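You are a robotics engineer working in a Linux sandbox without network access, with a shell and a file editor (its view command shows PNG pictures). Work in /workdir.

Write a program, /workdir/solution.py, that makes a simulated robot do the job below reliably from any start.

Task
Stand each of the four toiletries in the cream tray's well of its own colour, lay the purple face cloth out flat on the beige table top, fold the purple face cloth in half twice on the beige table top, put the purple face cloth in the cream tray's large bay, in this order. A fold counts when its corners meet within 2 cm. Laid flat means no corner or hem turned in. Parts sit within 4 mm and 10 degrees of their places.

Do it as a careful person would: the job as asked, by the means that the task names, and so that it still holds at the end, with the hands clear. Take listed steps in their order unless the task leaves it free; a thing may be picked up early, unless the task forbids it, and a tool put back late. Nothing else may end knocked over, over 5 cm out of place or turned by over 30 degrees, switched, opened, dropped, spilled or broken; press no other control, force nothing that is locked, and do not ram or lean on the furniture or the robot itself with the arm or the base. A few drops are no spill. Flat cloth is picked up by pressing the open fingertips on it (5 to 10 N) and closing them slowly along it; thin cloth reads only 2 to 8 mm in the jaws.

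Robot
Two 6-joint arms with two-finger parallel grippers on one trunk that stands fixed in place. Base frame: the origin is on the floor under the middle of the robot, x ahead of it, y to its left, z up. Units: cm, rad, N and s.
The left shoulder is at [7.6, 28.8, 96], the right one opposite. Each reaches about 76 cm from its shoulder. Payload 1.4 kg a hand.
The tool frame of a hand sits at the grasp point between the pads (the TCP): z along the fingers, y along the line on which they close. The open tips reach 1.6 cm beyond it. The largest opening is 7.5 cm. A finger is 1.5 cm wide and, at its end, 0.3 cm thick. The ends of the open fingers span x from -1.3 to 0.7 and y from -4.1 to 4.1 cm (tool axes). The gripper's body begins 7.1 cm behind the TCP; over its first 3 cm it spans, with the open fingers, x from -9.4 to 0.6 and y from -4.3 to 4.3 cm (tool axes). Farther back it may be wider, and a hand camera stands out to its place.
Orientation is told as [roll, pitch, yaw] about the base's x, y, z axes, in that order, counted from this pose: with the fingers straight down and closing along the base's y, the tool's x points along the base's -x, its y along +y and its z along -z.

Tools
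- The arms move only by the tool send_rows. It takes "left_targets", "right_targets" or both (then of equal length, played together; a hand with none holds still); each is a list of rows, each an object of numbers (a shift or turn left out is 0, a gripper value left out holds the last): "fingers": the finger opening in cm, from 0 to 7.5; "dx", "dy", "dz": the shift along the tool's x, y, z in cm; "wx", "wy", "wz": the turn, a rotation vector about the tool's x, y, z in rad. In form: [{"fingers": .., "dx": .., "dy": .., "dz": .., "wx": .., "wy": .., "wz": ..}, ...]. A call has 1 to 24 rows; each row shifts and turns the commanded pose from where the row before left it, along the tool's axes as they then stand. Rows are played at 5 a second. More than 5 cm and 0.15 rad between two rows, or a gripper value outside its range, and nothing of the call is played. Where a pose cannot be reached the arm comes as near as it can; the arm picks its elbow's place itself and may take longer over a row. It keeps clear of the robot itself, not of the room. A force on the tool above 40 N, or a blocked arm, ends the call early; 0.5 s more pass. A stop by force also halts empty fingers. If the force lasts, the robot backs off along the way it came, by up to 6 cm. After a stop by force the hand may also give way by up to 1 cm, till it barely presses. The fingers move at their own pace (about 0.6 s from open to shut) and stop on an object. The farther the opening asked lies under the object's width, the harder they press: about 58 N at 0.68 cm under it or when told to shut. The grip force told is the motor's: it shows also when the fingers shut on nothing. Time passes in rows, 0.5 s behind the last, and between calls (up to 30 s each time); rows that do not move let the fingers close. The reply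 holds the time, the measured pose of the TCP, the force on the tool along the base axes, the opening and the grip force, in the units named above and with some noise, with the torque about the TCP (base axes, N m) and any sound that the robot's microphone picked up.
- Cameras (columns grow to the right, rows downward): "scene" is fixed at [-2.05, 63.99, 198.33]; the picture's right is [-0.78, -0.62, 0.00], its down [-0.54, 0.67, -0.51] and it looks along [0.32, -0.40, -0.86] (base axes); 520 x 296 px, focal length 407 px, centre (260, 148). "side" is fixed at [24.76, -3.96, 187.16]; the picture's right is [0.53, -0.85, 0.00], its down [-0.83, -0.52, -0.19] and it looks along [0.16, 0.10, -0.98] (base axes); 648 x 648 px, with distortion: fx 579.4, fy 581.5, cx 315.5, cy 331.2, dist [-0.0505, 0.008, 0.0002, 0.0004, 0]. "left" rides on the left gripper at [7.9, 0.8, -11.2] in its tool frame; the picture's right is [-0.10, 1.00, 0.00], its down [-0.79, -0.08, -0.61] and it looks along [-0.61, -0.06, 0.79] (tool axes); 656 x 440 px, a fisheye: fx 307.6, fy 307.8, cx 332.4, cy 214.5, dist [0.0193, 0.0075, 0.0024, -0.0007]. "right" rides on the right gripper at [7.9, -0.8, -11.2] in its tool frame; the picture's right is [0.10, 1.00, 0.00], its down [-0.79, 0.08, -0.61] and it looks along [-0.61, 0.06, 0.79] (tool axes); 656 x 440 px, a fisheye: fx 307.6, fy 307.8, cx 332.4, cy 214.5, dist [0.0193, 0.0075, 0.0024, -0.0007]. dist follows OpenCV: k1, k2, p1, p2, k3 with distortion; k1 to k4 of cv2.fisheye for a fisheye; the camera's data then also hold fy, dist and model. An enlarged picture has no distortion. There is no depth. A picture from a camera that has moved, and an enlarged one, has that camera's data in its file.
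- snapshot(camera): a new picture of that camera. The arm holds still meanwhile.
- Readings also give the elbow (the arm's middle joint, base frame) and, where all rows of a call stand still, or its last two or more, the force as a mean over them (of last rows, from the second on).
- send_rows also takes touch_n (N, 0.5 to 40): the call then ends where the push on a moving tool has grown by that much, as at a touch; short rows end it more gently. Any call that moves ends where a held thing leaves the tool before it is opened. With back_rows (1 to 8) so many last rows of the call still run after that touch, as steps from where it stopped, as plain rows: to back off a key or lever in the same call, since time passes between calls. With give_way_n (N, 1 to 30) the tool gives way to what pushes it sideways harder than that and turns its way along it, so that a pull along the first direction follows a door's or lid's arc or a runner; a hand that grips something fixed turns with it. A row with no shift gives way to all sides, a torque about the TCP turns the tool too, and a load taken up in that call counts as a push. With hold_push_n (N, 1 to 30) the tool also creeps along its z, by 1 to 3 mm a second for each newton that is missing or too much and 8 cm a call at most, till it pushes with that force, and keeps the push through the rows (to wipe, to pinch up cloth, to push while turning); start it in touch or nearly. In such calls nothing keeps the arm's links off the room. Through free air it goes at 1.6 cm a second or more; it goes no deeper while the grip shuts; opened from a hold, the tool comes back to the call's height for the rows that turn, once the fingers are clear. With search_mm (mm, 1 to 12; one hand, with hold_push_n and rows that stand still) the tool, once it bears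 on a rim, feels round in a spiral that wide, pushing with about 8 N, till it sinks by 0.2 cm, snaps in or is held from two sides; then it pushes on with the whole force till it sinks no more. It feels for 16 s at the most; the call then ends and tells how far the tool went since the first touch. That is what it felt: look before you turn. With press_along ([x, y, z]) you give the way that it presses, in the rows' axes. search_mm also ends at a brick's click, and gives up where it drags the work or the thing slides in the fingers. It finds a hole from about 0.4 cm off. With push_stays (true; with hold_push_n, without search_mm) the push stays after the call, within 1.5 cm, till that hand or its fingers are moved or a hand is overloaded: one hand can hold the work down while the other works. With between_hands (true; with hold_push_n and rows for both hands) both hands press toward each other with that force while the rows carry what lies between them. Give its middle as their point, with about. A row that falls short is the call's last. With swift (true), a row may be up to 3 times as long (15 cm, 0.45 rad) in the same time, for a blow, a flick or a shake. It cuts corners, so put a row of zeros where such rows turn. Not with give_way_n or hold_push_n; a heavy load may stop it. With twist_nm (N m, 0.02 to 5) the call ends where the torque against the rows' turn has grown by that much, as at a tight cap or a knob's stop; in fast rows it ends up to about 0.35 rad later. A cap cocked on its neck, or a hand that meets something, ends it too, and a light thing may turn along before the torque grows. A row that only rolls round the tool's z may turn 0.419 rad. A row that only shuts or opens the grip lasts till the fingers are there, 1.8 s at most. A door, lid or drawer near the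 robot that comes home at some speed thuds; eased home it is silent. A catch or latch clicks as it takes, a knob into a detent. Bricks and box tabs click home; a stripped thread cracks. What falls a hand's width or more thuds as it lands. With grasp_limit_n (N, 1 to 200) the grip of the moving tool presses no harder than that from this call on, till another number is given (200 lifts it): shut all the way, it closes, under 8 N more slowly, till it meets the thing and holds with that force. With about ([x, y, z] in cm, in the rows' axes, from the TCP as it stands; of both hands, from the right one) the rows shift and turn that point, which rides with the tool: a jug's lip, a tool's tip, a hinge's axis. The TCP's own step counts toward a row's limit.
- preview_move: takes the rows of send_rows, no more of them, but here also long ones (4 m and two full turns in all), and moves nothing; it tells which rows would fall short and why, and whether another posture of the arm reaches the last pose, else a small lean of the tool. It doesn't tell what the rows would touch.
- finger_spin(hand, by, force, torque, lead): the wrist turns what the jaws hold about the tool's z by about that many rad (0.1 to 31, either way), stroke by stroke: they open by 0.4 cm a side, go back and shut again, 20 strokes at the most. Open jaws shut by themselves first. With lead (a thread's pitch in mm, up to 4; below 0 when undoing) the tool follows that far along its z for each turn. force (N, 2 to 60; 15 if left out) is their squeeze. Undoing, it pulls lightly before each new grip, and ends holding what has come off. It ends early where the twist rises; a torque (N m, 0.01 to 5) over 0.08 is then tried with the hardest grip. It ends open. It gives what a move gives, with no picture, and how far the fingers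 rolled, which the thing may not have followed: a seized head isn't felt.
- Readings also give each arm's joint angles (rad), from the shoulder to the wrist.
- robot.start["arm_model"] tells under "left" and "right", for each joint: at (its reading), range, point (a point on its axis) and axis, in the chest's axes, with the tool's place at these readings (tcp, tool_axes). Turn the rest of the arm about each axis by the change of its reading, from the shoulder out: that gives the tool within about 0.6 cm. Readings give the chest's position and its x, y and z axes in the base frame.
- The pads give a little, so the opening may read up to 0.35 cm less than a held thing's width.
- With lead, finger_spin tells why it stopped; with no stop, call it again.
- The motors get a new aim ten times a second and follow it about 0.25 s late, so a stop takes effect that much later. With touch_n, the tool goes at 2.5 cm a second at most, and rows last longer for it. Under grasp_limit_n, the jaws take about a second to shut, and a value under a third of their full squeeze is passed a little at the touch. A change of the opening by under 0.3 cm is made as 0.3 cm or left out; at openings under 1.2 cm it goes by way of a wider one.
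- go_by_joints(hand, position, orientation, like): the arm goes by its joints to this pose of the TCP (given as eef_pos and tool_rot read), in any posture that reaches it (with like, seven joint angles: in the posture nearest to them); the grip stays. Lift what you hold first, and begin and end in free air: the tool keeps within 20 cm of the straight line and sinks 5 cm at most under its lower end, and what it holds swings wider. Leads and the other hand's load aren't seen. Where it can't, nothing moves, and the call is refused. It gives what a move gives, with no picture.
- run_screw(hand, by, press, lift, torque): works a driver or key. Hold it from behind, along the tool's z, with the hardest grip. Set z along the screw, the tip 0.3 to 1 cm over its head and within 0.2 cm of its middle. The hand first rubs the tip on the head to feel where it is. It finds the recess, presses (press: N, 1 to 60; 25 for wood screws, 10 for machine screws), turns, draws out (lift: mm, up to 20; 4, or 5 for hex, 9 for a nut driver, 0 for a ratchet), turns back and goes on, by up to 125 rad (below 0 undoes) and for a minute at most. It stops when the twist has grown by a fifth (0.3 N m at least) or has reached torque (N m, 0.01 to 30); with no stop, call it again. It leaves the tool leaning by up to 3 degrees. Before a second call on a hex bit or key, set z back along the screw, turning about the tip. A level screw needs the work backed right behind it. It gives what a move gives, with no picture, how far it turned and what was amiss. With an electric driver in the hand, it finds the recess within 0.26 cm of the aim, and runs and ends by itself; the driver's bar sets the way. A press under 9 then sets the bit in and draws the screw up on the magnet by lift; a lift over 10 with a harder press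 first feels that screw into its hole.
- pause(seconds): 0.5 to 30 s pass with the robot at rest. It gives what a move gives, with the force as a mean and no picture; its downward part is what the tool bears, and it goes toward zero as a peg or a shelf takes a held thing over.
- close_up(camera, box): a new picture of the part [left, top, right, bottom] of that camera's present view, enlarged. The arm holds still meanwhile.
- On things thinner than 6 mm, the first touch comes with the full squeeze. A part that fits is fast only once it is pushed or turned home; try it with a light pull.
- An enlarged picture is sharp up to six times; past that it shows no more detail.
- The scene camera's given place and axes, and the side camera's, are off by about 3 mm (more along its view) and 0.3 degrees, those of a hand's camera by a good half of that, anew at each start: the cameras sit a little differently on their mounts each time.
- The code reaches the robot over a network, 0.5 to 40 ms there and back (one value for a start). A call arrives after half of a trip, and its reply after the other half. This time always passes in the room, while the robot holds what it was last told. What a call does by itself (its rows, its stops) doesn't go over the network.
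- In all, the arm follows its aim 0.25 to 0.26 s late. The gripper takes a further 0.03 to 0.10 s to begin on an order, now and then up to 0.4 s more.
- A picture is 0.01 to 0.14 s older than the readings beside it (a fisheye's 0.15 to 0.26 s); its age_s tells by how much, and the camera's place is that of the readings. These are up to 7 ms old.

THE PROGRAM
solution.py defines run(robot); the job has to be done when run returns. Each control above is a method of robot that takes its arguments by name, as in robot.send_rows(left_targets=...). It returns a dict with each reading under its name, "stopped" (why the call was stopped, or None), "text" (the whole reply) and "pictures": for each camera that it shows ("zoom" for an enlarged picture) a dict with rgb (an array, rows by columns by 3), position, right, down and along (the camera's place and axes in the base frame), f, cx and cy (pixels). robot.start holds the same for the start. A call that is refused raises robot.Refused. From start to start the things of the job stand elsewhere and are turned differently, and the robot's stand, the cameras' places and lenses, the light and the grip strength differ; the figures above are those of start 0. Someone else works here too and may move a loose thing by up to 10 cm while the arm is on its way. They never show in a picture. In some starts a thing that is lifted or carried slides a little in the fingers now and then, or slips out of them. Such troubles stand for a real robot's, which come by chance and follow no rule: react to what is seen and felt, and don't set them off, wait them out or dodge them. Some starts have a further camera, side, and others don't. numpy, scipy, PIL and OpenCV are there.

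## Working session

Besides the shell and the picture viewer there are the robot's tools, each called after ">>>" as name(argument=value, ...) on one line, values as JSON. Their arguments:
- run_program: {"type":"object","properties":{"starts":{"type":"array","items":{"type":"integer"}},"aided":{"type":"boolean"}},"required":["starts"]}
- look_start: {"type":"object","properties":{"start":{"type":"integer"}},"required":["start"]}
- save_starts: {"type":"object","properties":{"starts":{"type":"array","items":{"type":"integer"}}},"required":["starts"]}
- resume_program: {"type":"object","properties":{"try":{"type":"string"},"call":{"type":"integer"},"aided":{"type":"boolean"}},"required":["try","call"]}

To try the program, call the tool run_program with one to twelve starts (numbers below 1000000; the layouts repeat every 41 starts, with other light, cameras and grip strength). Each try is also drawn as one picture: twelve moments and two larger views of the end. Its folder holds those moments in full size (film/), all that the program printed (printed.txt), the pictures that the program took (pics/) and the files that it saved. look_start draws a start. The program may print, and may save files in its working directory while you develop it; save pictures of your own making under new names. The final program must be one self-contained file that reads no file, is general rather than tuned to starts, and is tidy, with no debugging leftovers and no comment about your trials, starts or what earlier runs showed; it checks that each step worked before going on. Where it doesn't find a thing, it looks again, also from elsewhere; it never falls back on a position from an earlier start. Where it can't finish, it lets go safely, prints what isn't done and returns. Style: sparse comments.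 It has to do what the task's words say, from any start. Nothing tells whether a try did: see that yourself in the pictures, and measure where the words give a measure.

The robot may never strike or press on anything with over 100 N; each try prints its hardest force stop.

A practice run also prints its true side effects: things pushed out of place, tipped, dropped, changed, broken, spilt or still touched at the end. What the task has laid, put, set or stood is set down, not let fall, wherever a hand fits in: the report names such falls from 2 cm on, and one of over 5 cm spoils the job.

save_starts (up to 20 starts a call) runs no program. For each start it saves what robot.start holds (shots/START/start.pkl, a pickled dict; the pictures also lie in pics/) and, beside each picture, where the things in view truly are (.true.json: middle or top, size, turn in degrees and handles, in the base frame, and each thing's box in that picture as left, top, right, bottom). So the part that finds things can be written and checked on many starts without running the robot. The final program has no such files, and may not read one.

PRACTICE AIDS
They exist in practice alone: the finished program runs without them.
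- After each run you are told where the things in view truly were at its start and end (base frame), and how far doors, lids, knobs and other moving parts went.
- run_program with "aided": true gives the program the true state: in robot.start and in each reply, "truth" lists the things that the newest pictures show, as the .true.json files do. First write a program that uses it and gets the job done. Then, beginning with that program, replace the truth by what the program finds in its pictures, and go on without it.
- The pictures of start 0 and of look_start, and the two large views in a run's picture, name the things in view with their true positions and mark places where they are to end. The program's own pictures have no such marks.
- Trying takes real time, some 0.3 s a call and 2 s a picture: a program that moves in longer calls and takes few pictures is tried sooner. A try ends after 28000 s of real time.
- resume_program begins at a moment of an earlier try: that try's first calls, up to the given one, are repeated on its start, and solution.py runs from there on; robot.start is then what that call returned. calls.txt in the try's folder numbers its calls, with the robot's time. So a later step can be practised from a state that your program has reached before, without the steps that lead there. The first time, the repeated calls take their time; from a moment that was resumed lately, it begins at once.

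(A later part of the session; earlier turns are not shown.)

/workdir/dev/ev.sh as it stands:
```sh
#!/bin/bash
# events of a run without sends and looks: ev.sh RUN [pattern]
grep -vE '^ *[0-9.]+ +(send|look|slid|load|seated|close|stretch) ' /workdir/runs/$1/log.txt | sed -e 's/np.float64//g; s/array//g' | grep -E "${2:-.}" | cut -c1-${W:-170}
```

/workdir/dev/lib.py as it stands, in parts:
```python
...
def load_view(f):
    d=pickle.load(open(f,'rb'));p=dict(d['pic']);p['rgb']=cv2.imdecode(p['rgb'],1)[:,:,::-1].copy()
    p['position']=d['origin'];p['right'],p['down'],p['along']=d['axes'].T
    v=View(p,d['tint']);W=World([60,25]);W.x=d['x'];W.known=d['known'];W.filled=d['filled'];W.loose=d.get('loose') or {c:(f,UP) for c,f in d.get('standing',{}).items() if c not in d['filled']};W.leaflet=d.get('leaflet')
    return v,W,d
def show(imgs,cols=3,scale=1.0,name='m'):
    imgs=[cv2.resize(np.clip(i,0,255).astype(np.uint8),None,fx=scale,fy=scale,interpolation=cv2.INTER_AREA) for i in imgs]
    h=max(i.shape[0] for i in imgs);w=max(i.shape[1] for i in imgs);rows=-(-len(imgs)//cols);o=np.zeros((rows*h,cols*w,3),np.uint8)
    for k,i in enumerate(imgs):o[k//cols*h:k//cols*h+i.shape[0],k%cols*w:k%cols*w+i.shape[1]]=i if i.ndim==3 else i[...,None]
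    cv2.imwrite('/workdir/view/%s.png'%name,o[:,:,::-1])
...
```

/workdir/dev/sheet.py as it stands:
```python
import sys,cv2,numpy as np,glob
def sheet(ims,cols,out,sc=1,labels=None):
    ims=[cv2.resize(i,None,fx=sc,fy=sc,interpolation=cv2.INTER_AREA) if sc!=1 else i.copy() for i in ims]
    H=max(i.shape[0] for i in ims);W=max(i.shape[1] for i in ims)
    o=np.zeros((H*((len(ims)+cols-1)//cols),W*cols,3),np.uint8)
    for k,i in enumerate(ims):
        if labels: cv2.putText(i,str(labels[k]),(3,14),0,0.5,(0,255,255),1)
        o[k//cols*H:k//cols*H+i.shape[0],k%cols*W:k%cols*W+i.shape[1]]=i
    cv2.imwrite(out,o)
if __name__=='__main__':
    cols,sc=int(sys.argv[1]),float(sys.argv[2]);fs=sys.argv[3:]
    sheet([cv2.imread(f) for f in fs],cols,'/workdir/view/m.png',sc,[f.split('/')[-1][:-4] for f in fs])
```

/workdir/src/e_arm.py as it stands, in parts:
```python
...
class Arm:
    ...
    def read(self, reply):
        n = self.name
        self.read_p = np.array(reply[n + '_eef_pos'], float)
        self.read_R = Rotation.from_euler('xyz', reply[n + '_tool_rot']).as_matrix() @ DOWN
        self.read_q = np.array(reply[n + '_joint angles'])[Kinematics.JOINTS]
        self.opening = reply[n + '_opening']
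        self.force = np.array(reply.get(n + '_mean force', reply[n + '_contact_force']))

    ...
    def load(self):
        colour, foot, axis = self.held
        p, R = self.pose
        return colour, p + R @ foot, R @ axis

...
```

>>> run_program(starts=[88,92,93,54,76,77], aided=true)

```text
start 88: the program ran to its end; ended at 407 s after 223 calls; force stops 0; side effects: none; picture: runs/044_start88/film.png
truly, at the start (base frame, cm): cream shower kit tray middle [43.0, 37.5, 75.7], turned -79.0 degrees; shower gel bottle middle [40.8, -32.5, 79.8], turned -90.0 degrees; shampoo bottle middle [40.9, -24.5, 79.3], turned -90.0 degrees; hand cream jar middle [32.9, -24.4, 76.9], turned -90.0 degrees; deodorant stick middle [32.8, -32.4, 78.1], turned -90.0 degrees; purple face cloth middle [61.6, -26.5, 75.9], its own corners [[61.2, -25.7, 74.2], [68.8, -16.4, 74.3], [60.4, -35.8, 74.3], [46.8, -27.6, 74.4]], 36% lying open; beige table top top [59.5, 18.0, 74.0], turned -90.0 degrees; cream tray's large bay top [42.2, 41.7, 74.4], turned -79.0 degrees; red toiletry tray middle [36.9, -28.5, 74.6], turned -90.0 degrees; glass cleaner spray middle [42.8, -59.0, 99.0], turned -6.0 degrees; glass cleaner trigger middle [39.4, -58.6, 108.2], turned to -0.0 degrees (shut 0.0, open 20.0)
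truly, at the end (base frame, cm): cream shower kit tray middle [43.0, 37.5, 75.7], turned -79.0 degrees; shower gel bottle middle [40.8, -32.5, 79.8], turned -90.0 degrees; shampoo bottle middle [35.5, -27.8, 76.1], turned -61.0 degrees; hand cream jar middle [32.9, -24.4, 76.9], turned -90.0 degrees; deodorant stick middle [31.6, -38.3, 76.1], turned 34.0 degrees; purple face cloth middle [43.0, 0.6, 74.3], its own corners [[57.7, -13.7, 74.3], [28.5, -14.4, 74.3], [27.6, 14.3, 74.5], [57.1, 16.1, 74.8]], 98% lying open; beige table top top [59.5, 18.0, 74.0], turned -90.0 degrees; cream tray's large bay top [42.2, 41.7, 74.4], turned -79.0 degrees; red toiletry tray middle [36.9, -28.5, 74.6], turned -90.0 degrees
truly, parts that move: glass cleaner trigger turns from 0 (shut) to 20 (open) degrees: -0 at the start, -0 to -0 on the way, -0 at the end; sanitiser trigger turns from 0 (shut) to 20 (open) degrees: -0 at the start, -0 to -0 on the way, -0 at the end; descaler trigger turns from 0 (shut) to 20 (open) degrees: -0 at the start, -0 to -0 on the way, -0 at the end; bathroom cleaner trigger turns from 0 (shut) to 20 (open) degrees: -0 at the start, -0 to -0 on the way, -0 at the end
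407.1 223 1370

start 92: the program ran to its end; ended at 455 s after 253 calls; force stops 1, the hardest at 40 N; side effects: none; picture: runs/044_start92/film.png
truly, at the start (base frame, cm): cream shower kit tray middle [42.9, 34.6, 75.7], turned -81.0 degrees; shower gel bottle middle [38.7, -31.9, 79.8], turned -73.0 degrees; shampoo bottle middle [36.4, -24.3, 79.3], turned -73.0 degrees; hand cream jar middle [28.7, -26.6, 76.9], turned -73.0 degrees; deodorant stick middle [31.0, -34.3, 78.1], turned -73.0 degrees; purple face cloth middle [59.4, -23.6, 75.9], its own corners [[60.0, -22.0, 74.3], [72.5, -20.6, 74.3], [53.2, -33.4, 74.3], [46.2, -14.2, 74.4]], 40% lying open; beige table top top [59.5, 18.0, 74.0], turned -90.0 degrees; cream tray's large bay top [42.3, 38.9, 74.4], turned -81.0 degrees; red toiletry tray middle [33.7, -29.3, 74.6], turned -73.0 degrees; glass cleaner spray middle [42.8, -59.0, 99.0], turned -6.0 degrees
truly, at the end (base frame, cm): cream shower kit tray middle [42.9, 34.8, 75.7], turned -81.0 degrees; shower gel bottle middle [38.7, -31.9, 79.8], turned -73.0 degrees; shampoo bottle middle [36.4, -24.3, 79.3], turned -73.0 degrees; hand cream jar middle [28.7, -26.6, 76.9], turned -73.0 degrees; deodorant stick middle [31.0, -34.3, 78.1], turned -73.0 degrees; purple face cloth middle [43.7, 39.5, 76.1], its own corners [[38.1, 32.5, 78.6], [37.0, 34.3, 76.4], [37.4, 31.5, 76.9], [38.1, 31.1, 77.4]], 24% lying open; beige table top top [59.5, 18.0, 74.0], turned -90.0 degrees; cream tray's large bay top [42.3, 39.1, 74.4], turned -81.0 degrees; red toiletry tray middle [33.7, -29.3, 74.6], turned -73.0 degrees
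truly, parts that move: sanitiser trigger turns from 0 (shut) to 20 (open) degrees: -0 at the start, -0 to -0 on the way, -0 at the end; glass cleaner trigger turns from 0 (shut) to 20 (open) degrees: -0 at the start, -0 to -0 on the way, -0 at the end; descaler trigger turns from 0 (shut) to 20 (open) degrees: -0 at the start, -0 to -0 on the way, -0 at the end; bathroom cleaner trigger turns from 0 (shut) to 20 (open) degrees: -0 at the start, -0 to -0 on the way, -0 at the end; degreaser trigger turns from 0 (shut) to 20 (open) degrees: -0 at the start, -0 to -0 on the way, -0 at the end
454.4 253 1636

start 93: the program ran to its end; ended at 473 s after 262 calls; force stops 1, the hardest at 40 N; side effects: none; picture: runs/044_start93/film.png
truly, at the start (base frame, cm): cream shower kit tray middle [48.0, 39.6, 75.7], turned 6.0 degrees; shower gel bottle middle [39.3, -31.5, 79.8], turned -101.0 degrees; shampoo bottle middle [40.9, -23.6, 79.3], turned -101.0 degrees; hand cream jar middle [33.1, -22.1, 76.9], turned -101.0 degrees; deodorant stick middle [31.5, -29.9, 78.1], turned -101.0 degrees; purple face cloth middle [64.1, -28.3, 75.8], its own corners [[64.4, -27.1, 74.2], [75.4, -22.6, 74.3], [61.1, -39.6, 73.5], [48.7, -23.3, 74.4]], 38% lying open; beige table top top [64.5, 23.0, 74.0], turned -90.0 degrees; cream tray's large bay top [43.7, 39.2, 74.4], turned 6.0 degrees; red toiletry tray middle [36.2, -26.8, 74.6], turned -101.0 degrees; glass cleaner spray middle [47.8, -54.0, 99.0], turned -6.0 degrees; glass cleaner trigger middle [44.4, -53.6, 108.2], turned to -0.0 degrees (shut 0.0, open 20.0); sanitiser trigger middle [57.4, -52.8, 108.2], turned to -0.0 degrees (shut 0.0, open 20.0); sanitiser spray middle [60.8,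 -53.1, 99.0], turned -5.0 degrees
truly, at the end (base frame, cm): cream shower kit tray middle [48.0, 39.6, 75.7], turned 6.0 degrees; shower gel bottle middle [39.3, -31.5, 79.8], turned -101.0 degrees; shampoo bottle middle [40.9, -23.6, 79.3], turned -101.0 degrees; hand cream jar middle [33.1, -22.1, 76.9], turned -101.0 degrees; deodorant stick middle [31.5, -29.9, 78.1], turned -101.0 degrees; purple face cloth middle [42.7, 42.8, 76.1], its own corners [[42.8, 33.8, 74.9], [46.4, 34.2, 75.1], [50.2, 34.6, 76.0], [49.0, 35.9, 78.1]], 27% lying open; beige table top top [64.5, 23.0, 74.0], turned -90.0 degrees; cream tray's large bay top [43.7, 39.2, 74.4], turned 6.0 degrees
truly, parts that move: glass cleaner trigger turns from 0 (shut) to 20 (open) degrees: -0 at the start, -0 to -0 on the way, -0 at the end; sanitiser trigger turns from 0 (shut) to 20 (open) degrees: -0 at the start, -0 to -0 on the way, -0 at the end; descaler trigger turns from 0 (shut) to 20 (open) degrees: -0 at the start, -0 to -0 on the way, -0 at the end; bathroom cleaner trigger turns from 0 (shut) to 20 (open) degrees: -0 at the start, -0 to -0 on the way, -0 at the end
472.4 262 1532

start 54: the program ran to its end; ended at 394 s after 208 calls; force stops 0; side effects: kit cloth is still touched; picture: runs/044_start54/film.png
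truly, at the start (base frame, cm): cream shower kit tray middle [46.7, 30.0, 75.7], turned -74.0 degrees; shower gel bottle middle [39.4, -37.4, 79.8], turned -97.0 degrees; shampoo bottle middle [40.4, -29.4, 79.3], turned -97.0 degrees; hand cream jar middle [32.5, -28.5, 76.9], turned -97.0 degrees; deodorant stick middle [31.5, -36.4, 78.1], turned -97.0 degrees; purple face cloth middle [66.8, -27.0, 75.7], its own corners [[66.6, -25.2, 74.3], [76.5, -19.3, 74.3], [59.3, -32.9, 74.3], [51.4, -24.8, 74.4]], 40% lying open; beige table top top [64.5, 13.0, 74.0], turned -90.0 degrees; cream tray's large bay top [45.6, 34.2, 74.4], turned -74.0 degrees; red toiletry tray middle [35.9, -32.9, 74.6], turned -97.0 degrees; glass cleaner spray middle [47.8, -64.0, 99.0], turned -6.0 degrees
truly, at the end (base frame, cm): cream shower kit tray middle [46.7, 30.0, 75.7], turned -74.0 degrees; shower gel bottle middle [39.4, -37.4, 79.8], turned -97.0 degrees; shampoo bottle middle [40.4, -29.4, 79.3], turned -97.0 degrees; hand cream jar middle [32.5, -28.5, 76.9], turned -97.0 degrees; deodorant stick middle [31.5, -36.4, 78.1], turned -97.0 degrees; purple face cloth middle [39.6, -5.7, 74.7], its own corners [[32.8, -18.0, 74.2], [32.4, -18.5, 75.1], [33.0, 7.4, 74.3], [34.4, 6.9, 74.1]], 46% lying open; beige table top top [64.5, 13.0, 74.0], turned -90.0 degrees; cream tray's large bay top [45.6, 34.2, 74.4], turned -74.0 degrees; red toiletry tray middle [35.9, -32.9, 74.6], turned -97.0 degrees
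truly, parts that move: glass cleaner trigger turns from 0 (shut) to 20 (open) degrees: -0 at the start, -0 to -0 on the way, -0 at the end; sanitiser trigger turns from 0 (shut) to 20 (open) degrees: -0 at the start, -0 to -0 on the way, -0 at the end; descaler trigger turns from 0 (shut) to 20 (open) degrees: -0 at the start, -0 to -0 on the way, -0 at the end; degreaser trigger turns from 0 (shut) to 20 (open) degrees: -0 at the start, -0 to -0 on the way, -0 at the end; bathroom cleaner trigger turns from 0 (shut) to 20 (open) degrees: -0 at the start, -0 to -0 on the way, -0 at the end
394.1 208 1222

start 76: the program ran to its end; ended at 359 s after 202 calls; force stops 1, the hardest at 40 N; side effects: kit cloth is still touched; picture: runs/044_start76/film.png
truly, at the start (base frame, cm): cream shower kit tray middle [39.2, 40.5, 75.7], turned -92.0 degrees; shower gel bottle middle [36.5, -30.9, 79.8], turned -109.0 degrees; shampoo bottle middle [39.0, -23.3, 79.3], turned -109.0 degrees; hand cream jar middle [31.4, -20.8, 76.9], turned -109.0 degrees; deodorant stick middle [28.9, -28.3, 78.1], turned -109.0 degrees; purple face cloth middle [58.8, -30.9, 75.8], its own corners [[58.9, -29.1, 74.3], [70.1, -24.6, 74.3], [53.0, -39.1, 74.3], [43.4, -26.6, 74.4]], 40% lying open; beige table top top [59.5, 18.0, 74.0], turned -90.0 degrees; cream tray's large bay top [39.4, 44.8, 74.4], turned -92.0 degrees; red toiletry tray middle [34.0, -25.8, 74.6], turned -109.0 degrees; glass cleaner spray middle [42.8, -59.0, 99.0], turned -6.0 degrees; glass cleaner trigger middle [39.4, -58.6, 108.2], turned to -0.0 degrees (shut 0.0, open 20.0); sanitiser trigger middle [52.4, -57.8, 108.2], turned to -0.0 degrees (shut 0.0, open 20.0); sanitiser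 spray middle [55.8, -58.1, 99.0], turned -5.0 degrees
truly, at the end (base frame, cm): cream shower kit tray middle [39.2, 40.5, 75.7], turned -92.0 degrees; shower gel bottle middle [36.5, -30.9, 79.8], turned -109.0 degrees; shampoo bottle middle [39.0, -23.3, 79.3], turned -109.0 degrees; hand cream jar middle [31.4, -20.8, 76.9], turned -109.0 degrees; deodorant stick middle [28.9, -28.3, 78.1], turned -109.0 degrees; purple face cloth middle [41.9, -2.0, 75.2], its own corners [[38.1, -9.0, 77.9], [35.5, -8.1, 75.0], [36.1, -10.6, 75.3], [35.9, -9.9, 75.9]], 26% lying open; beige table top top [59.5, 18.0, 74.0], turned -90.0 degrees; cream tray's large bay top [39.4, 44.8, 74.4], turned -92.0 degrees; red toiletry tray middle [34.0, -25.8, 74.6], turned -109.0 degrees; glass cleaner trigger middle [39.4, -58.6, 108.2], turned to -0.0 degrees (shut 0.0, open 20.0); glass cleaner spray middle [42.8, -59.0, 99.0], turned -6.0 degrees; descaler spray middle [43.4, -68.5, 99.0], turned 13.0 degrees; sanitiser trigger middle [52.4, -57.8, 108.2], turned to -0.0 degrees (shut 0.0, open 20.0); sanitiser spray middle [55.8, -58.1, 99.0], turned -5.0 degrees; degreaser trigger middle [53.0, -67.6, 108.2], turned to -0.0 degrees (shut 0.0, open 20.0); toilet gel bottle middle [44.7, -78.9, 97.4], turned 15.0 degrees
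truly, parts that move: glass cleaner trigger turns from 0 (shut) to 20 (open) degrees: -0 at the start, -0 to -0 on the way, -0 at the end; sanitiser trigger turns from 0 (shut) to 20 (open) degrees: -0 at the start, -0 to -0 on the way, -0 at the end; descaler trigger turns from 0 (shut) to 20 (open) degrees: -0 at the start, -0 to -0 on the way, -0 at the end; degreaser trigger turns from 0 (shut) to 20 (open) degrees: -0 at the start, -0 to -0 on the way, -0 at the end; bathroom cleaner trigger turns from 0 (shut) to 20 (open) degrees: -0 at the start, -0 to -0 on the way, -0 at the end
359.1 202 1073

start 77: the program ran to its end; ended at 333 s after 194 calls; force stops 0; side effects: kit cloth is still touched; picture: runs/044_start77/film.png
truly, at the start (base frame, cm): cream shower kit tray middle [47.5, 30.4, 75.7], turned -80.0 degrees; shower gel bottle middle [39.9, -38.0, 79.8], turned -88.0 degrees; shampoo bottle middle [39.6, -30.0, 79.3], turned -88.0 degrees; hand cream jar middle [31.6, -30.3, 76.9], turned -88.0 degrees; deodorant stick middle [31.9, -38.3, 78.1], turned -88.0 degrees; purple face cloth middle [64.8, -29.3, 76.0], its own corners [[65.9, -29.3, 74.2], [76.8, -26.3, 74.4], [60.2, -38.4, 74.3], [51.2, -22.5, 74.5]], 33% lying open; beige table top top [64.5, 13.0, 74.0], turned -90.0 degrees; cream tray's large bay top [46.8, 34.6, 74.4], turned -80.0 degrees; red toiletry tray middle [35.7, -34.2, 74.6], turned -88.0 degrees; glass cleaner spray middle [47.8, -64.0, 99.0], turned -6.0 degrees; glass cleaner trigger middle [44.4, -63.6, 108.2], turned to -0.0 degrees (shut 0.0, open 20.0)
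truly, at the end (base frame, cm): cream shower kit tray middle [47.5, 30.4, 75.7], turned -80.0 degrees; shower gel bottle middle [39.9, -38.0, 79.8], turned -88.0 degrees; shampoo bottle middle [39.6, -30.0, 79.3], turned -88.0 degrees; hand cream jar middle [31.6, -30.3, 76.9], turned -88.0 degrees; deodorant stick middle [31.9, -38.3, 78.1], turned -88.0 degrees; purple face cloth middle [58.3, -12.9, 75.1], its own corners [[55.9, -17.4, 74.3], [48.1, -15.3, 74.5], [51.1, 3.7, 74.3], [55.5, -5.0, 74.2]], 42% lying open; beige table top top [64.5, 13.0, 74.0], turned -90.0 degrees; cream tray's large bay top [46.8, 34.6, 74.4], turned -80.0 degrees; red toiletry tray middle [35.7, -34.2, 74.6], turned -88.0 degrees; sanitiser spray middle [60.8, -63.1, 99.0], turned -5.0 degrees; bathroom cleaner spray middle [73.7, -62.2, 99.0], turned -8.0 degrees
truly, parts that move: glass cleaner trigger turns from 0 (shut) to 20 (open) degrees: -0 at the start, -0 to -0 on the way, -0 at the end; sanitiser trigger turns from 0 (shut) to 20 (open) degrees: -0 at the start, -0 to -0 on the way, -0 at the end; bathroom cleaner trigger turns from 0 (shut) to 20 (open) degrees: -0 at the start, -0 to -0 on the way, -0 at the end; descaler trigger turns from 0 (shut) to 20 (open) degrees: -0 at the start, -0 to -0 on the way, -0 at the end
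332.9 194 1070
```

```bash
cd /workdir; for s in 88 92 93 54 76 77; do echo "== $s"; W=200 dev/ev.sh 044_start$s 'MID|F1|F2|TROUBLE|PLAN F|LOWER|SCOOP|STOWED' | awk '/MID/{n++; if(n%2==1)next}1' | sed -e 's/ sides.*//; s/ idx.*//; s/ view.*//; s/ lean.*//'; done
```

```text
== 88
154.9  MID [('l', 'aim', -1.39, 'tip', -1.67, -2.0, 0.38), ('r', 'aim', 0.84, 'tip', 1.08, 2.2, 0.38)]
168.7 F1 92 (3.5, (-1.6, 0.2), 77) [[1.8, 2.2, 74.3, 74.6], [-4.3, 3.2, 74.5, 74.6]] hems 29.3 29.7
207.8 TROUBLE 117 a hand falls short: row 1 (row 1: the arm would meet the other arm; short by 3.8 cm and 0.087 rad) 
333.3  MID [('l', 'aim', 0.31, 'tip', 0.14, -2.1, 0.38), ('r', 'aim', -0.99, 'tip', -1.03, 2.0, 0.61)]
347.3 F1 191 (4.5, (0.2, -1.0), 77) [[-2.1, -1.5, 74.3, 74.3], [0.6, -1.4, 74.8, 74.3]] hems 29.6 29.6
== 92
 35.6 TROUBLE 23 the cloth has left the fingers 
244.7  MID [('l', 'aim', -0.0, 'tip', -0.07, -2.0, 0.48), ('r', 'aim', 0.3, 'tip', 0.42, 2.4, 0.36)]
258.2 F1 140 (3.5, (0.2, 0.2), 78.5) [[-1.2, 0.4, 74.5, 74.3], [-1.4, 0.7, 75.2, 74.8]] hems 29.5 29.8
302.2  MID [('l', 'aim', -1.02, 'tip', -0.78, -2.3, 0.33), ('r', 'aim', 0.66, 'tip', 0.58, 2.1, 0.57)]
315.9 F1 173 (3.5, (-1.3, 0.2), 77) [[1.6, 0.8, 75.2, 74.5], [-1.1, 1.2, 75.3, 74.7]] hems 29.6 29.8
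362.7  MID [('l', 'aim', 0.55, 'tip', 0.62, -2.2, 0.33), ('r', 'aim', -0.25, 'tip', -0.09, 1.9, 0.36)]
376.4 F1 206 (3.5, (0.2, -0.8), 78) [[-2.5, -1.4, 74.7, 74.4], [-0.4, -0.8, 75.0, 74.5]] hems 29.5 30.0
392.4  SCOOP left 0.45 shift -0.0 facing 0
396.6  LOWER 220 [('l', 16.73, 6.7, 0.42)]
398.5  LOWER 222 [('l', 15.43, 4.3, 0.42)]
405.6 F2 228 0 L1 [33.8, -13.5, 74.4] L2..4 [[-0.5, 0.8, 74.9], [-0.1, 1.1, 75.5], [1.5, -0.4, 76.5]] spread 2.3
429.4  SCOOP left 0.72 shift -0.07 facing -88
454.4 STOWED [1.   0.03] [0.8, 1.2, 1.4, 2.1, 2.8, 3.4] [[38.1, 32.5, 78.6], [37.0, 34.3, 76.4], [37.4, 31.5, 76.9], [38.1, 31.1, 77.4]]
== 93
 85.6  MID [('l', 'aim', 0.54, 'tip', 0.59, -2.1, 0.22), ('r', 'aim', -0.42, 'tip', -0.19, 2.1, 0.37)]
 99.4 F1 55 (3.5, (0.2, -1.0), 77) [[-5.5, -2.3, 74.3, 74.4], [-1.6, -2.3, 74.3, 74.3]] hems 29.9 29.6
145.8  MID [('l', 'aim', -0.44, 'tip', -0.12, -2.3, 0.48), ('r', 'aim', 0.67, 'tip', 0.81, 2.2, 0.43)]
160.5 F1 88 (3.5, (-0.7, 0.2), 78) [[-1.6, 0.8, 74.4, 74.3], [-3.8, 1.0, 74.3, 74.4]] hems 29.7 29.8
349.9 TROUBLE 191 the fingers catch no cloth 
372.2 TROUBLE 203 the cloth has left the fingers 
381.9  MID [('l', 'aim', 0.75, 'tip', 0.88, -2.0, 7.5), ('r', 'aim', -0.27, 'tip', -0.12, 1.6, 7.5)]
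401.9 F1 221 (3.5, (0.2, -1.0), 77) [[-3.1, -0.6, 74.4, 74.4], [-1.1, -0.2, 75.0, 74.4]] hems 29.5 29.8
420.9  SCOOP left 0.73 shift 0.01 facing 1
425.1  LOWER 236 [('l', 14.98, 6.2, 0.66)]
432.3 F2 242 0 L1 [33.1, -11.6, 74.4] L2..4 [[-1.0, 0.1, 75.1], [0.0, 0.9, 75.9], [1.7, -1.1, 76.5]] spread 3.0
450.2  SCOOP left 0.89 shift -0.06 facing -88
472.4 STOWED [1.   0.03] [1.8, 3.1, 3.6, 3.8, 6.5, 7.4] [[42.8, 33.8, 74.9], [46.4, 34.2, 75.1], [50.2, 34.6, 76.0], [49.0, 35.9, 78.1]]
== 54
128.4  MID [('l', 'aim', 0.78, 'tip', 0.92, -2.1, 0.34), ('r', 'aim', -0.87, 'tip', -0.84, 1.9, 0.5)]
142.1 F1 71 (3.5, (0.2, -1.3), 77) [[-4.8, -1.4, 74.3, 75.0], [-1.3, -1.2, 74.5, 74.3]] hems 29.5 29.5
158.8 TROUBLE 82 the left hand does not reach that far 
177.0 TROUBLE 93 the left hand does not reach that far 
336.4 TROUBLE 179 the fingers catch no cloth 
352.8  MID [('l', 'aim', -0.69, 'tip', -0.92, -1.8, 7.5), ('r', 'aim', -0.68, 'tip', -0.78, 1.6, 7.5)]
376.4 F1 197 (3.5, (-1.0, -1.0), 77) [[-1.5, 0.1, 74.4, 74.4], [-0.8, -0.4, 74.7, 74.3]] hems 29.9 29.4
394.1 TROUBLE 208 the left hand does not reach that far 
== 76
 62.1 TROUBLE 36 the cloth has left the fingers 
105.9  MID [('l', 'aim', -0.23, 'tip', 0.03, -2.0, 0.36), ('r', 'aim', -0.11, 'tip', -0.18, 2.1, 0.36)]
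120.0 F1 69 (3.5, (-0.7, -0.7), 77) [[-0.9, 0.2, 75.4, 74.3], [-1.4, 0.2, 74.5, 74.3]] hems 29.7 29.7
195.4  MID [('l', 'aim', 0.84, 'tip', 1.48, -2.3, 0.4), ('r', 'aim', 0.91, 'tip', 1.13, 1.9, 0.38)]
209.7 F1 119 (3.5, (0.2, 0.2), 80) [[-4.5, -0.4, 74.3, 74.3], [-3.4, -1.3, 74.3, 74.3]] hems 29.8 28.9
293.3  MID [('l', 'aim', 0.7, 'tip', 1.04, -2.3, 0.59), ('r', 'aim', -0.56, 'tip', -0.16, 2.1, 0.61)]
307.3 F1 169 (3.5, (0.2, -1.2), 77) [[-2.3, -1.9, 74.8, 74.5], [0.5, -1.8, 74.7, 74.3]] hems 29.8 29.8
327.4  SCOOP left 0.65 shift 0.0 facing 2
331.7  LOWER 184 [('l', 15.9, 6.2, 0.59)]
333.6  LOWER 186 [('l', 15.45, 5.3, 0.59)]
340.7 F2 192 0 L1 [33.3, -8.5, 74.3] L2..4 [[0.6, 1.9, 74.6], [0.3, 1.4, 75.2], [3.0, 0.7, 77.1]] spread 3.1
359.1  SCOOP left 0.67 shift -0.05 facing -87
359.1 TROUBLE 202 the fingers did not get all layers 
== 77
 85.6  MID [('l', 'aim', 0.47, 'tip', 0.8, -2.0, 0.33), ('r', 'aim', -0.79, 'tip', -0.55, 1.9, 0.36)]
 99.8 F1 56 (2.9, (0.2, -0.8), 77) [[-3.0, -0.7, 74.3, 74.3], [-1.3, -0.5, 74.3, 74.3]] hems 29.5 29.6
116.2 TROUBLE 67 the left hand does not reach that far 
217.7 TROUBLE 116 the cloth has left the fingers 
241.2 TROUBLE 128 the left hand does not reach that far 
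256.2 TROUBLE 139 the left hand does not reach that far 
270.8 TROUBLE 150 the left hand does not reach that far 
285.5 TROUBLE 161 the left hand does not reach that far 
299.6 TROUBLE 172 the left hand does not reach that far 
314.0 TROUBLE 183 the left hand does not reach that far 
332.9 TROUBLE 194 the left hand does not reach that far 
```

```bash
cd /workdir; for s in 92 93 76; do echo == $s; grep -E "passed its limit" runs/044_start$s/log.txt | cut -c1-150; done; awk '$1>418' runs/044_start92/log.txt | grep -vE ' look ' | sed -e 's/np.float64//g' | cut -c1-170; awk '$1>440' runs/044_start93/log.txt | grep -vE ' look ' | cut -c1-170
```

```text
== 92
428.0   send 239 [('l', 2, [33.87, -7.12, 76.61], 3.0, [1.0, -3.0, -0.0])] stopped in row 2 (left hand): the force on the tool passed its limit at 40 
== 93
448.9   send 251 [('l', 2, [32.32, -4.91, 76.89], 4.91, [0.0, 0.0, 1.0])] stopped in row 2 (left hand): the force on the tool passed its limit at 40 N
== 76
357.8   send 201 [('l', 2, [33.41, -3.6, 76.57], 3.67, [2.0, -5.0, -1.0])] stopped in row 2 (left hand): the force on the tool passed its limit at 40 
423.1   send 234 [('l', 24, [34.01, -7.32, 83.06], 7.5, [-1.0, 6.0, 1.0])] 
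424.1   send 235 [('l', 2, [33.97, -7.35, 83.08], 7.5, [-1.0, 2.0, 0.0])] 
425.4   send 237 [('l', 2, [33.97, -7.57, 80.87], 6.0, [0.0, 0.0, -0.0])] 
427.1   send 238 [('l', 6, [33.61, -7.21, 76.82], 5.97, [-1.0, -6.0, 7.0])] 
428.0   send 239 [('l', 2, [33.87, -7.12, 76.61], 3.0, [1.0, -3.0, -0.0])] stopped in row 2 (left hand): the force on the tool passed its limit at 40 N (the readings are 
429.4   send 240 [('l', 4, [36.33, -7.45, 76.32], 0.72, [-2.0, -0.0, 8.0])] 
429.4  SCOOP left 0.72 shift -0.07 facing -88 lean 0 [-2. -0.  8.] [[36.7, -12.9, 77.3], [35.2, -12.8, 75.4], [34.9, -13.7, 76.3], [35.3, -14.2, 77.0]]
434.8   send 241 [('l', 24, [51.1, 16.54, 101.27], 0.72, [4.0, -3.0, 2.0])] 
437.9   send 242 [('l', 13, [47.75, 39.16, 100.37], 0.72, [4.0, -0.0, 1.0])] 
442.4   send 244 [('l', 18, [41.78, 38.41, 78.13], 0.69, [0.0, 0.0, 2.0])] 
442.4  laid [('l', [1.4, 0.1, 76.8])] [[42.3, 33.0, 79.4], [40.1, 34.0, 77.8], [41.2, 31.6, 78.1], [42.0, 31.3, 78.5]]
443.6   send 245 [('l', 3, [40.31, 38.23, 77.71], 3.0, [2.0, 1.0, -2.0])] 
445.1   send 246 [('l', 5, [33.54, 37.15, 77.68], 3.0, [2.0, -0.0, 2.0])] 
446.3   send 247 [('l', 3, [33.31, 37.0, 84.4], 3.0, [0.0, -1.0, -1.0])] 
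451.8   send 248 [('l', 23, [31.68, 53.71, 101.37], 7.5, [-0.0, -1.0, -0.0]), ('r', 23, [27.62, 11.62, 101.24], 7.5, [-2.0, -5.0, -3.0])] 
451.8 OUTLINE 40 seen 0.88 area 0.24 open 0.24 [[38.1, 32.5, 78.6], [37.0, 34.3, 76.4], [37.4, 31.5, 76.9], [38.1, 31.1, 77.4]] call 250
454.4   send 251 [('l', 5, [38.87, 57.38, 100.83], 7.5, [-2.0, -2.0, -2.0]), ('r', 5, [34.91, 6.61, 100.72], 7.5, [1.0, 2.0, 0.0])] 
454.4 OUTLINE 41 seen 1.0 area 0.21 open 0.24 [[38.1, 32.5, 78.6], [37.0, 34.3, 76.4], [37.4, 31.5, 76.9], [38.1, 31.1, 77.4]] call 253
454.4 shape 253 [11.75 13.84 14.33 14.89] [1.22 0.4  2.04 1.28] 0.21
454.4 STOWED [1.   0.03] [0.8, 1.2, 1.4, 2.1, 2.8, 3.4] [[38.1, 32.5, 78.6], [37.0, 34.3, 76.4], [37.4, 31.5, 76.9], [38.1, 31.1, 77.4]]
444.9   send 247 [('l', 24, [32.4, -5.05, 82.13], 7.48, [1.0, -0.0, -0.0])] 
446.1   send 249 [('l', 2, [32.61, -5.25, 81.25], 5.98, [-0.0, 0.0, 3.0])] 
448.1   send 250 [('l', 7, [32.4, -4.91, 76.94], 5.98, [-2.0, -2.0, 10.0])] 
448.9   send 251 [('l', 2, [32.32, -4.91, 76.89], 4.91, [0.0, 0.0, 1.0])] stopped in row 2 (left hand): the force on the tool passed its limit at 40 N (the readings are f
450.2   send 252 [('l', 4, [35.61, -5.15, 76.37], 0.89, [-2.0, 0.0, 8.0])] 
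450.2  SCOOP left 0.89 shift -0.06 facing -88 lean 0 [-2.  0.  8.] [[33.9, -11.0, 74.4], [33.3, -10.0, 75.4], [34.0, -11.9, 76.4], [35.4, -9.9, 77.3]]
455.7   send 253 [('l', 24, [47.58, 22.89, 100.3], 0.82, [-10.0, 6.0, -5.0])] 
458.7   send 254 [('l', 12, [41.24, 43.37, 100.22], 0.82, [5.0, 0.0, 1.0])] 
463.2   send 256 [('l', 18, [44.05, 37.59, 77.87], 0.83, [-2.0, 1.0, 2.0])] 
463.2  laid [('l', [-0.2, 0.5, 76.5])] [[42.8, 33.8, 74.8], [46.2, 34.9, 76.4], [50.0, 35.7, 77.3], [48.8, 37.9, 78.9]]
464.4   send 257 [('l', 3, [43.91, 36.54, 77.8], 3.04, [-4.0, 1.0, 2.0])] 
465.7   send 258 [('l', 4, [45.24, 30.81, 77.85], 3.04, [1.0, -1.0, 0.0])] 
466.9   send 259 [('l', 3, [45.15, 30.95, 84.36], 3.04, [-6.0, 1.0, -1.0])] 
472.4   send 260 [('l', 23, [32.89, 53.85, 101.06], 7.46, [1.0, 1.0, 0.0]), ('r', 23, [28.93, 11.78, 101.1], 7.5, [1.0, 3.0, 1.0])] 
472.4 OUTLINE 42 seen 0.96 area 0.27 open 0.27 [[42.8, 33.8, 74.9], [46.4, 34.2, 75.1], [50.2, 34.6, 76.0], [49.0, 35.9, 78.1]] call 262
472.4 shape 262 [13.17 15.57 16.39 17.73] [3.31 0.9  0.05 0.26] 0.27
472.4 STOWED [1.   0.03] [1.8, 3.1, 3.6, 3.8, 6.5, 7.4] [[42.8, 33.8, 74.9], [46.4, 34.2, 75.1], [50.2, 34.6, 76.0], [49.0, 35.9, 78.1]]
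```

```bash
cd /workdir && python3 - <<'E'
exec(open('/workdir/dev/lib.py').read())
ims=[]
for s in (92,93,76):
    fs=sorted(glob.glob('/workdir/runs/044_start%d/v*.pkl'%s))
    zs=sorted(glob.glob('/workdir/runs/044_start%d/z*.pkl'%s))
    d=pickle.load(open(zs[-1],'rb'));ims.append(cv2.resize(cv2.imdecode(d['pic']['rgb'],1)[::-1,::-1,::-1],(440,440)))
    for f in (fs[-3 if s!=76 else -2],fs[-1]):
        v,W,d=load_view(f);ims.append(v.raw[::-1,::-1][:,108:548])
show(ims,3,0.9)
E
```

```text
(no output)
```

View /workdir/view/m.png

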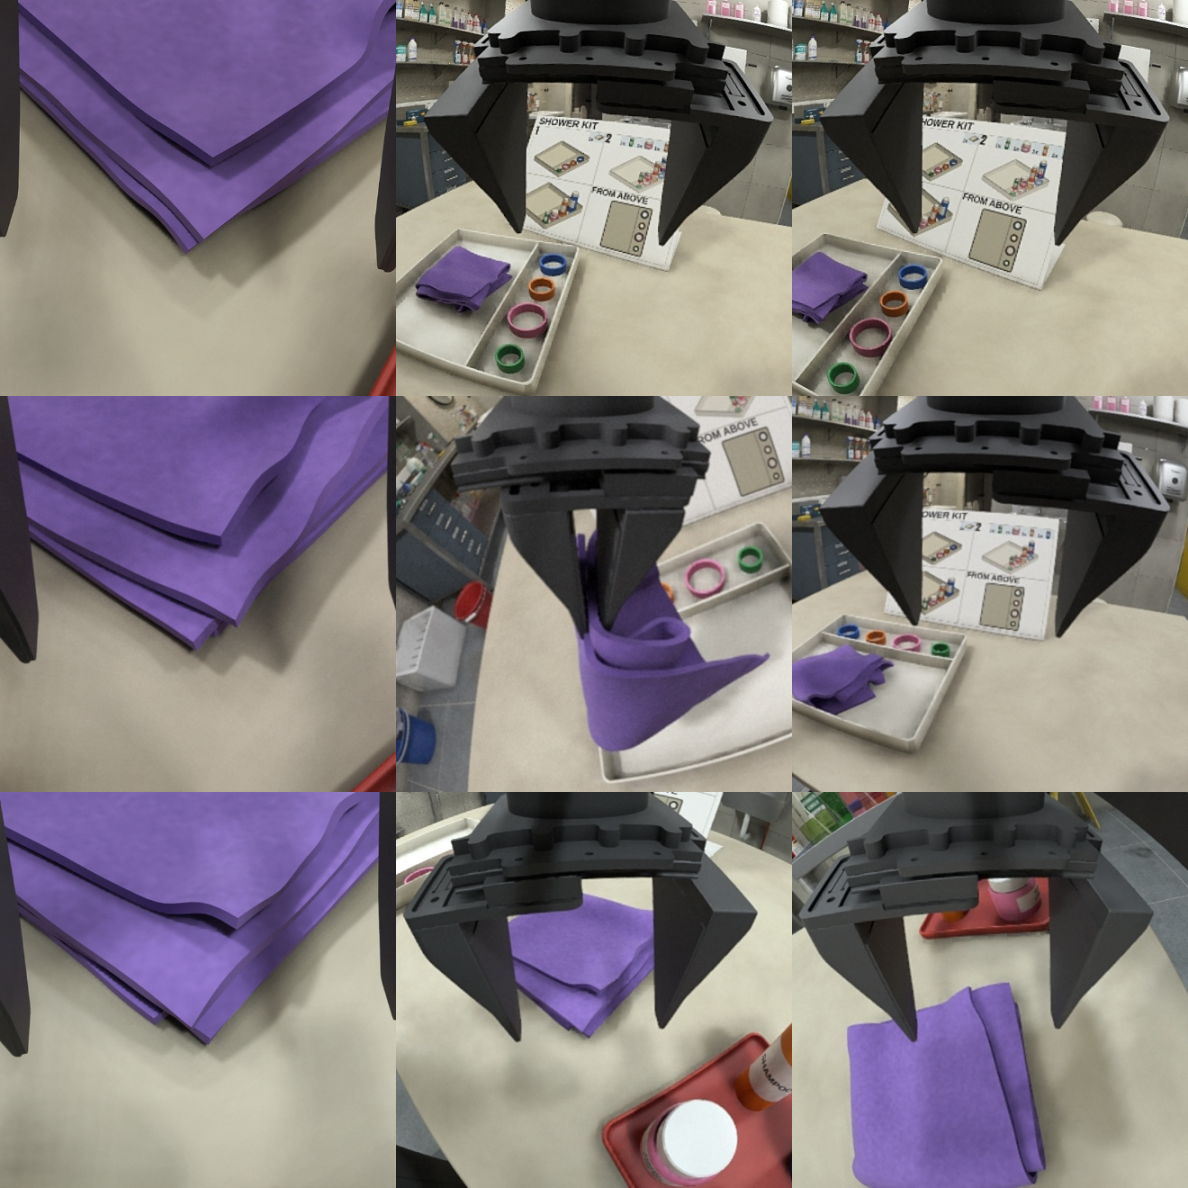

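```bash
cd /workdir; wc -l src/*.py; cat mk.sh
```

```text
   165 src/a_geo.py
   146 src/b_view.py
   370 src/c_world.py
   125 src/d_find.py
   181 src/e_arm.py
   169 src/f_bot.py
   336 src/g_toiletries.py
   112 src/h_outline.py
   259 src/i_hands.py
   128 src/j_cloth.py
   157 src/k_fold.py
   173 src/l_job.py
   204 src/x_trace.py
    24 src/y_bottles.py
    39 src/y_flat.py
   124 src/y_fold.py
    17 src/y_full.py
    47 src/y_lab.py
  2776 total
#!/bin/bash
cd /workdir; cat src/[a-w]_*.py src/x_trace.py "$@" > solution.py; python3 -m py_compile solution.py && wc -l solution.py
```

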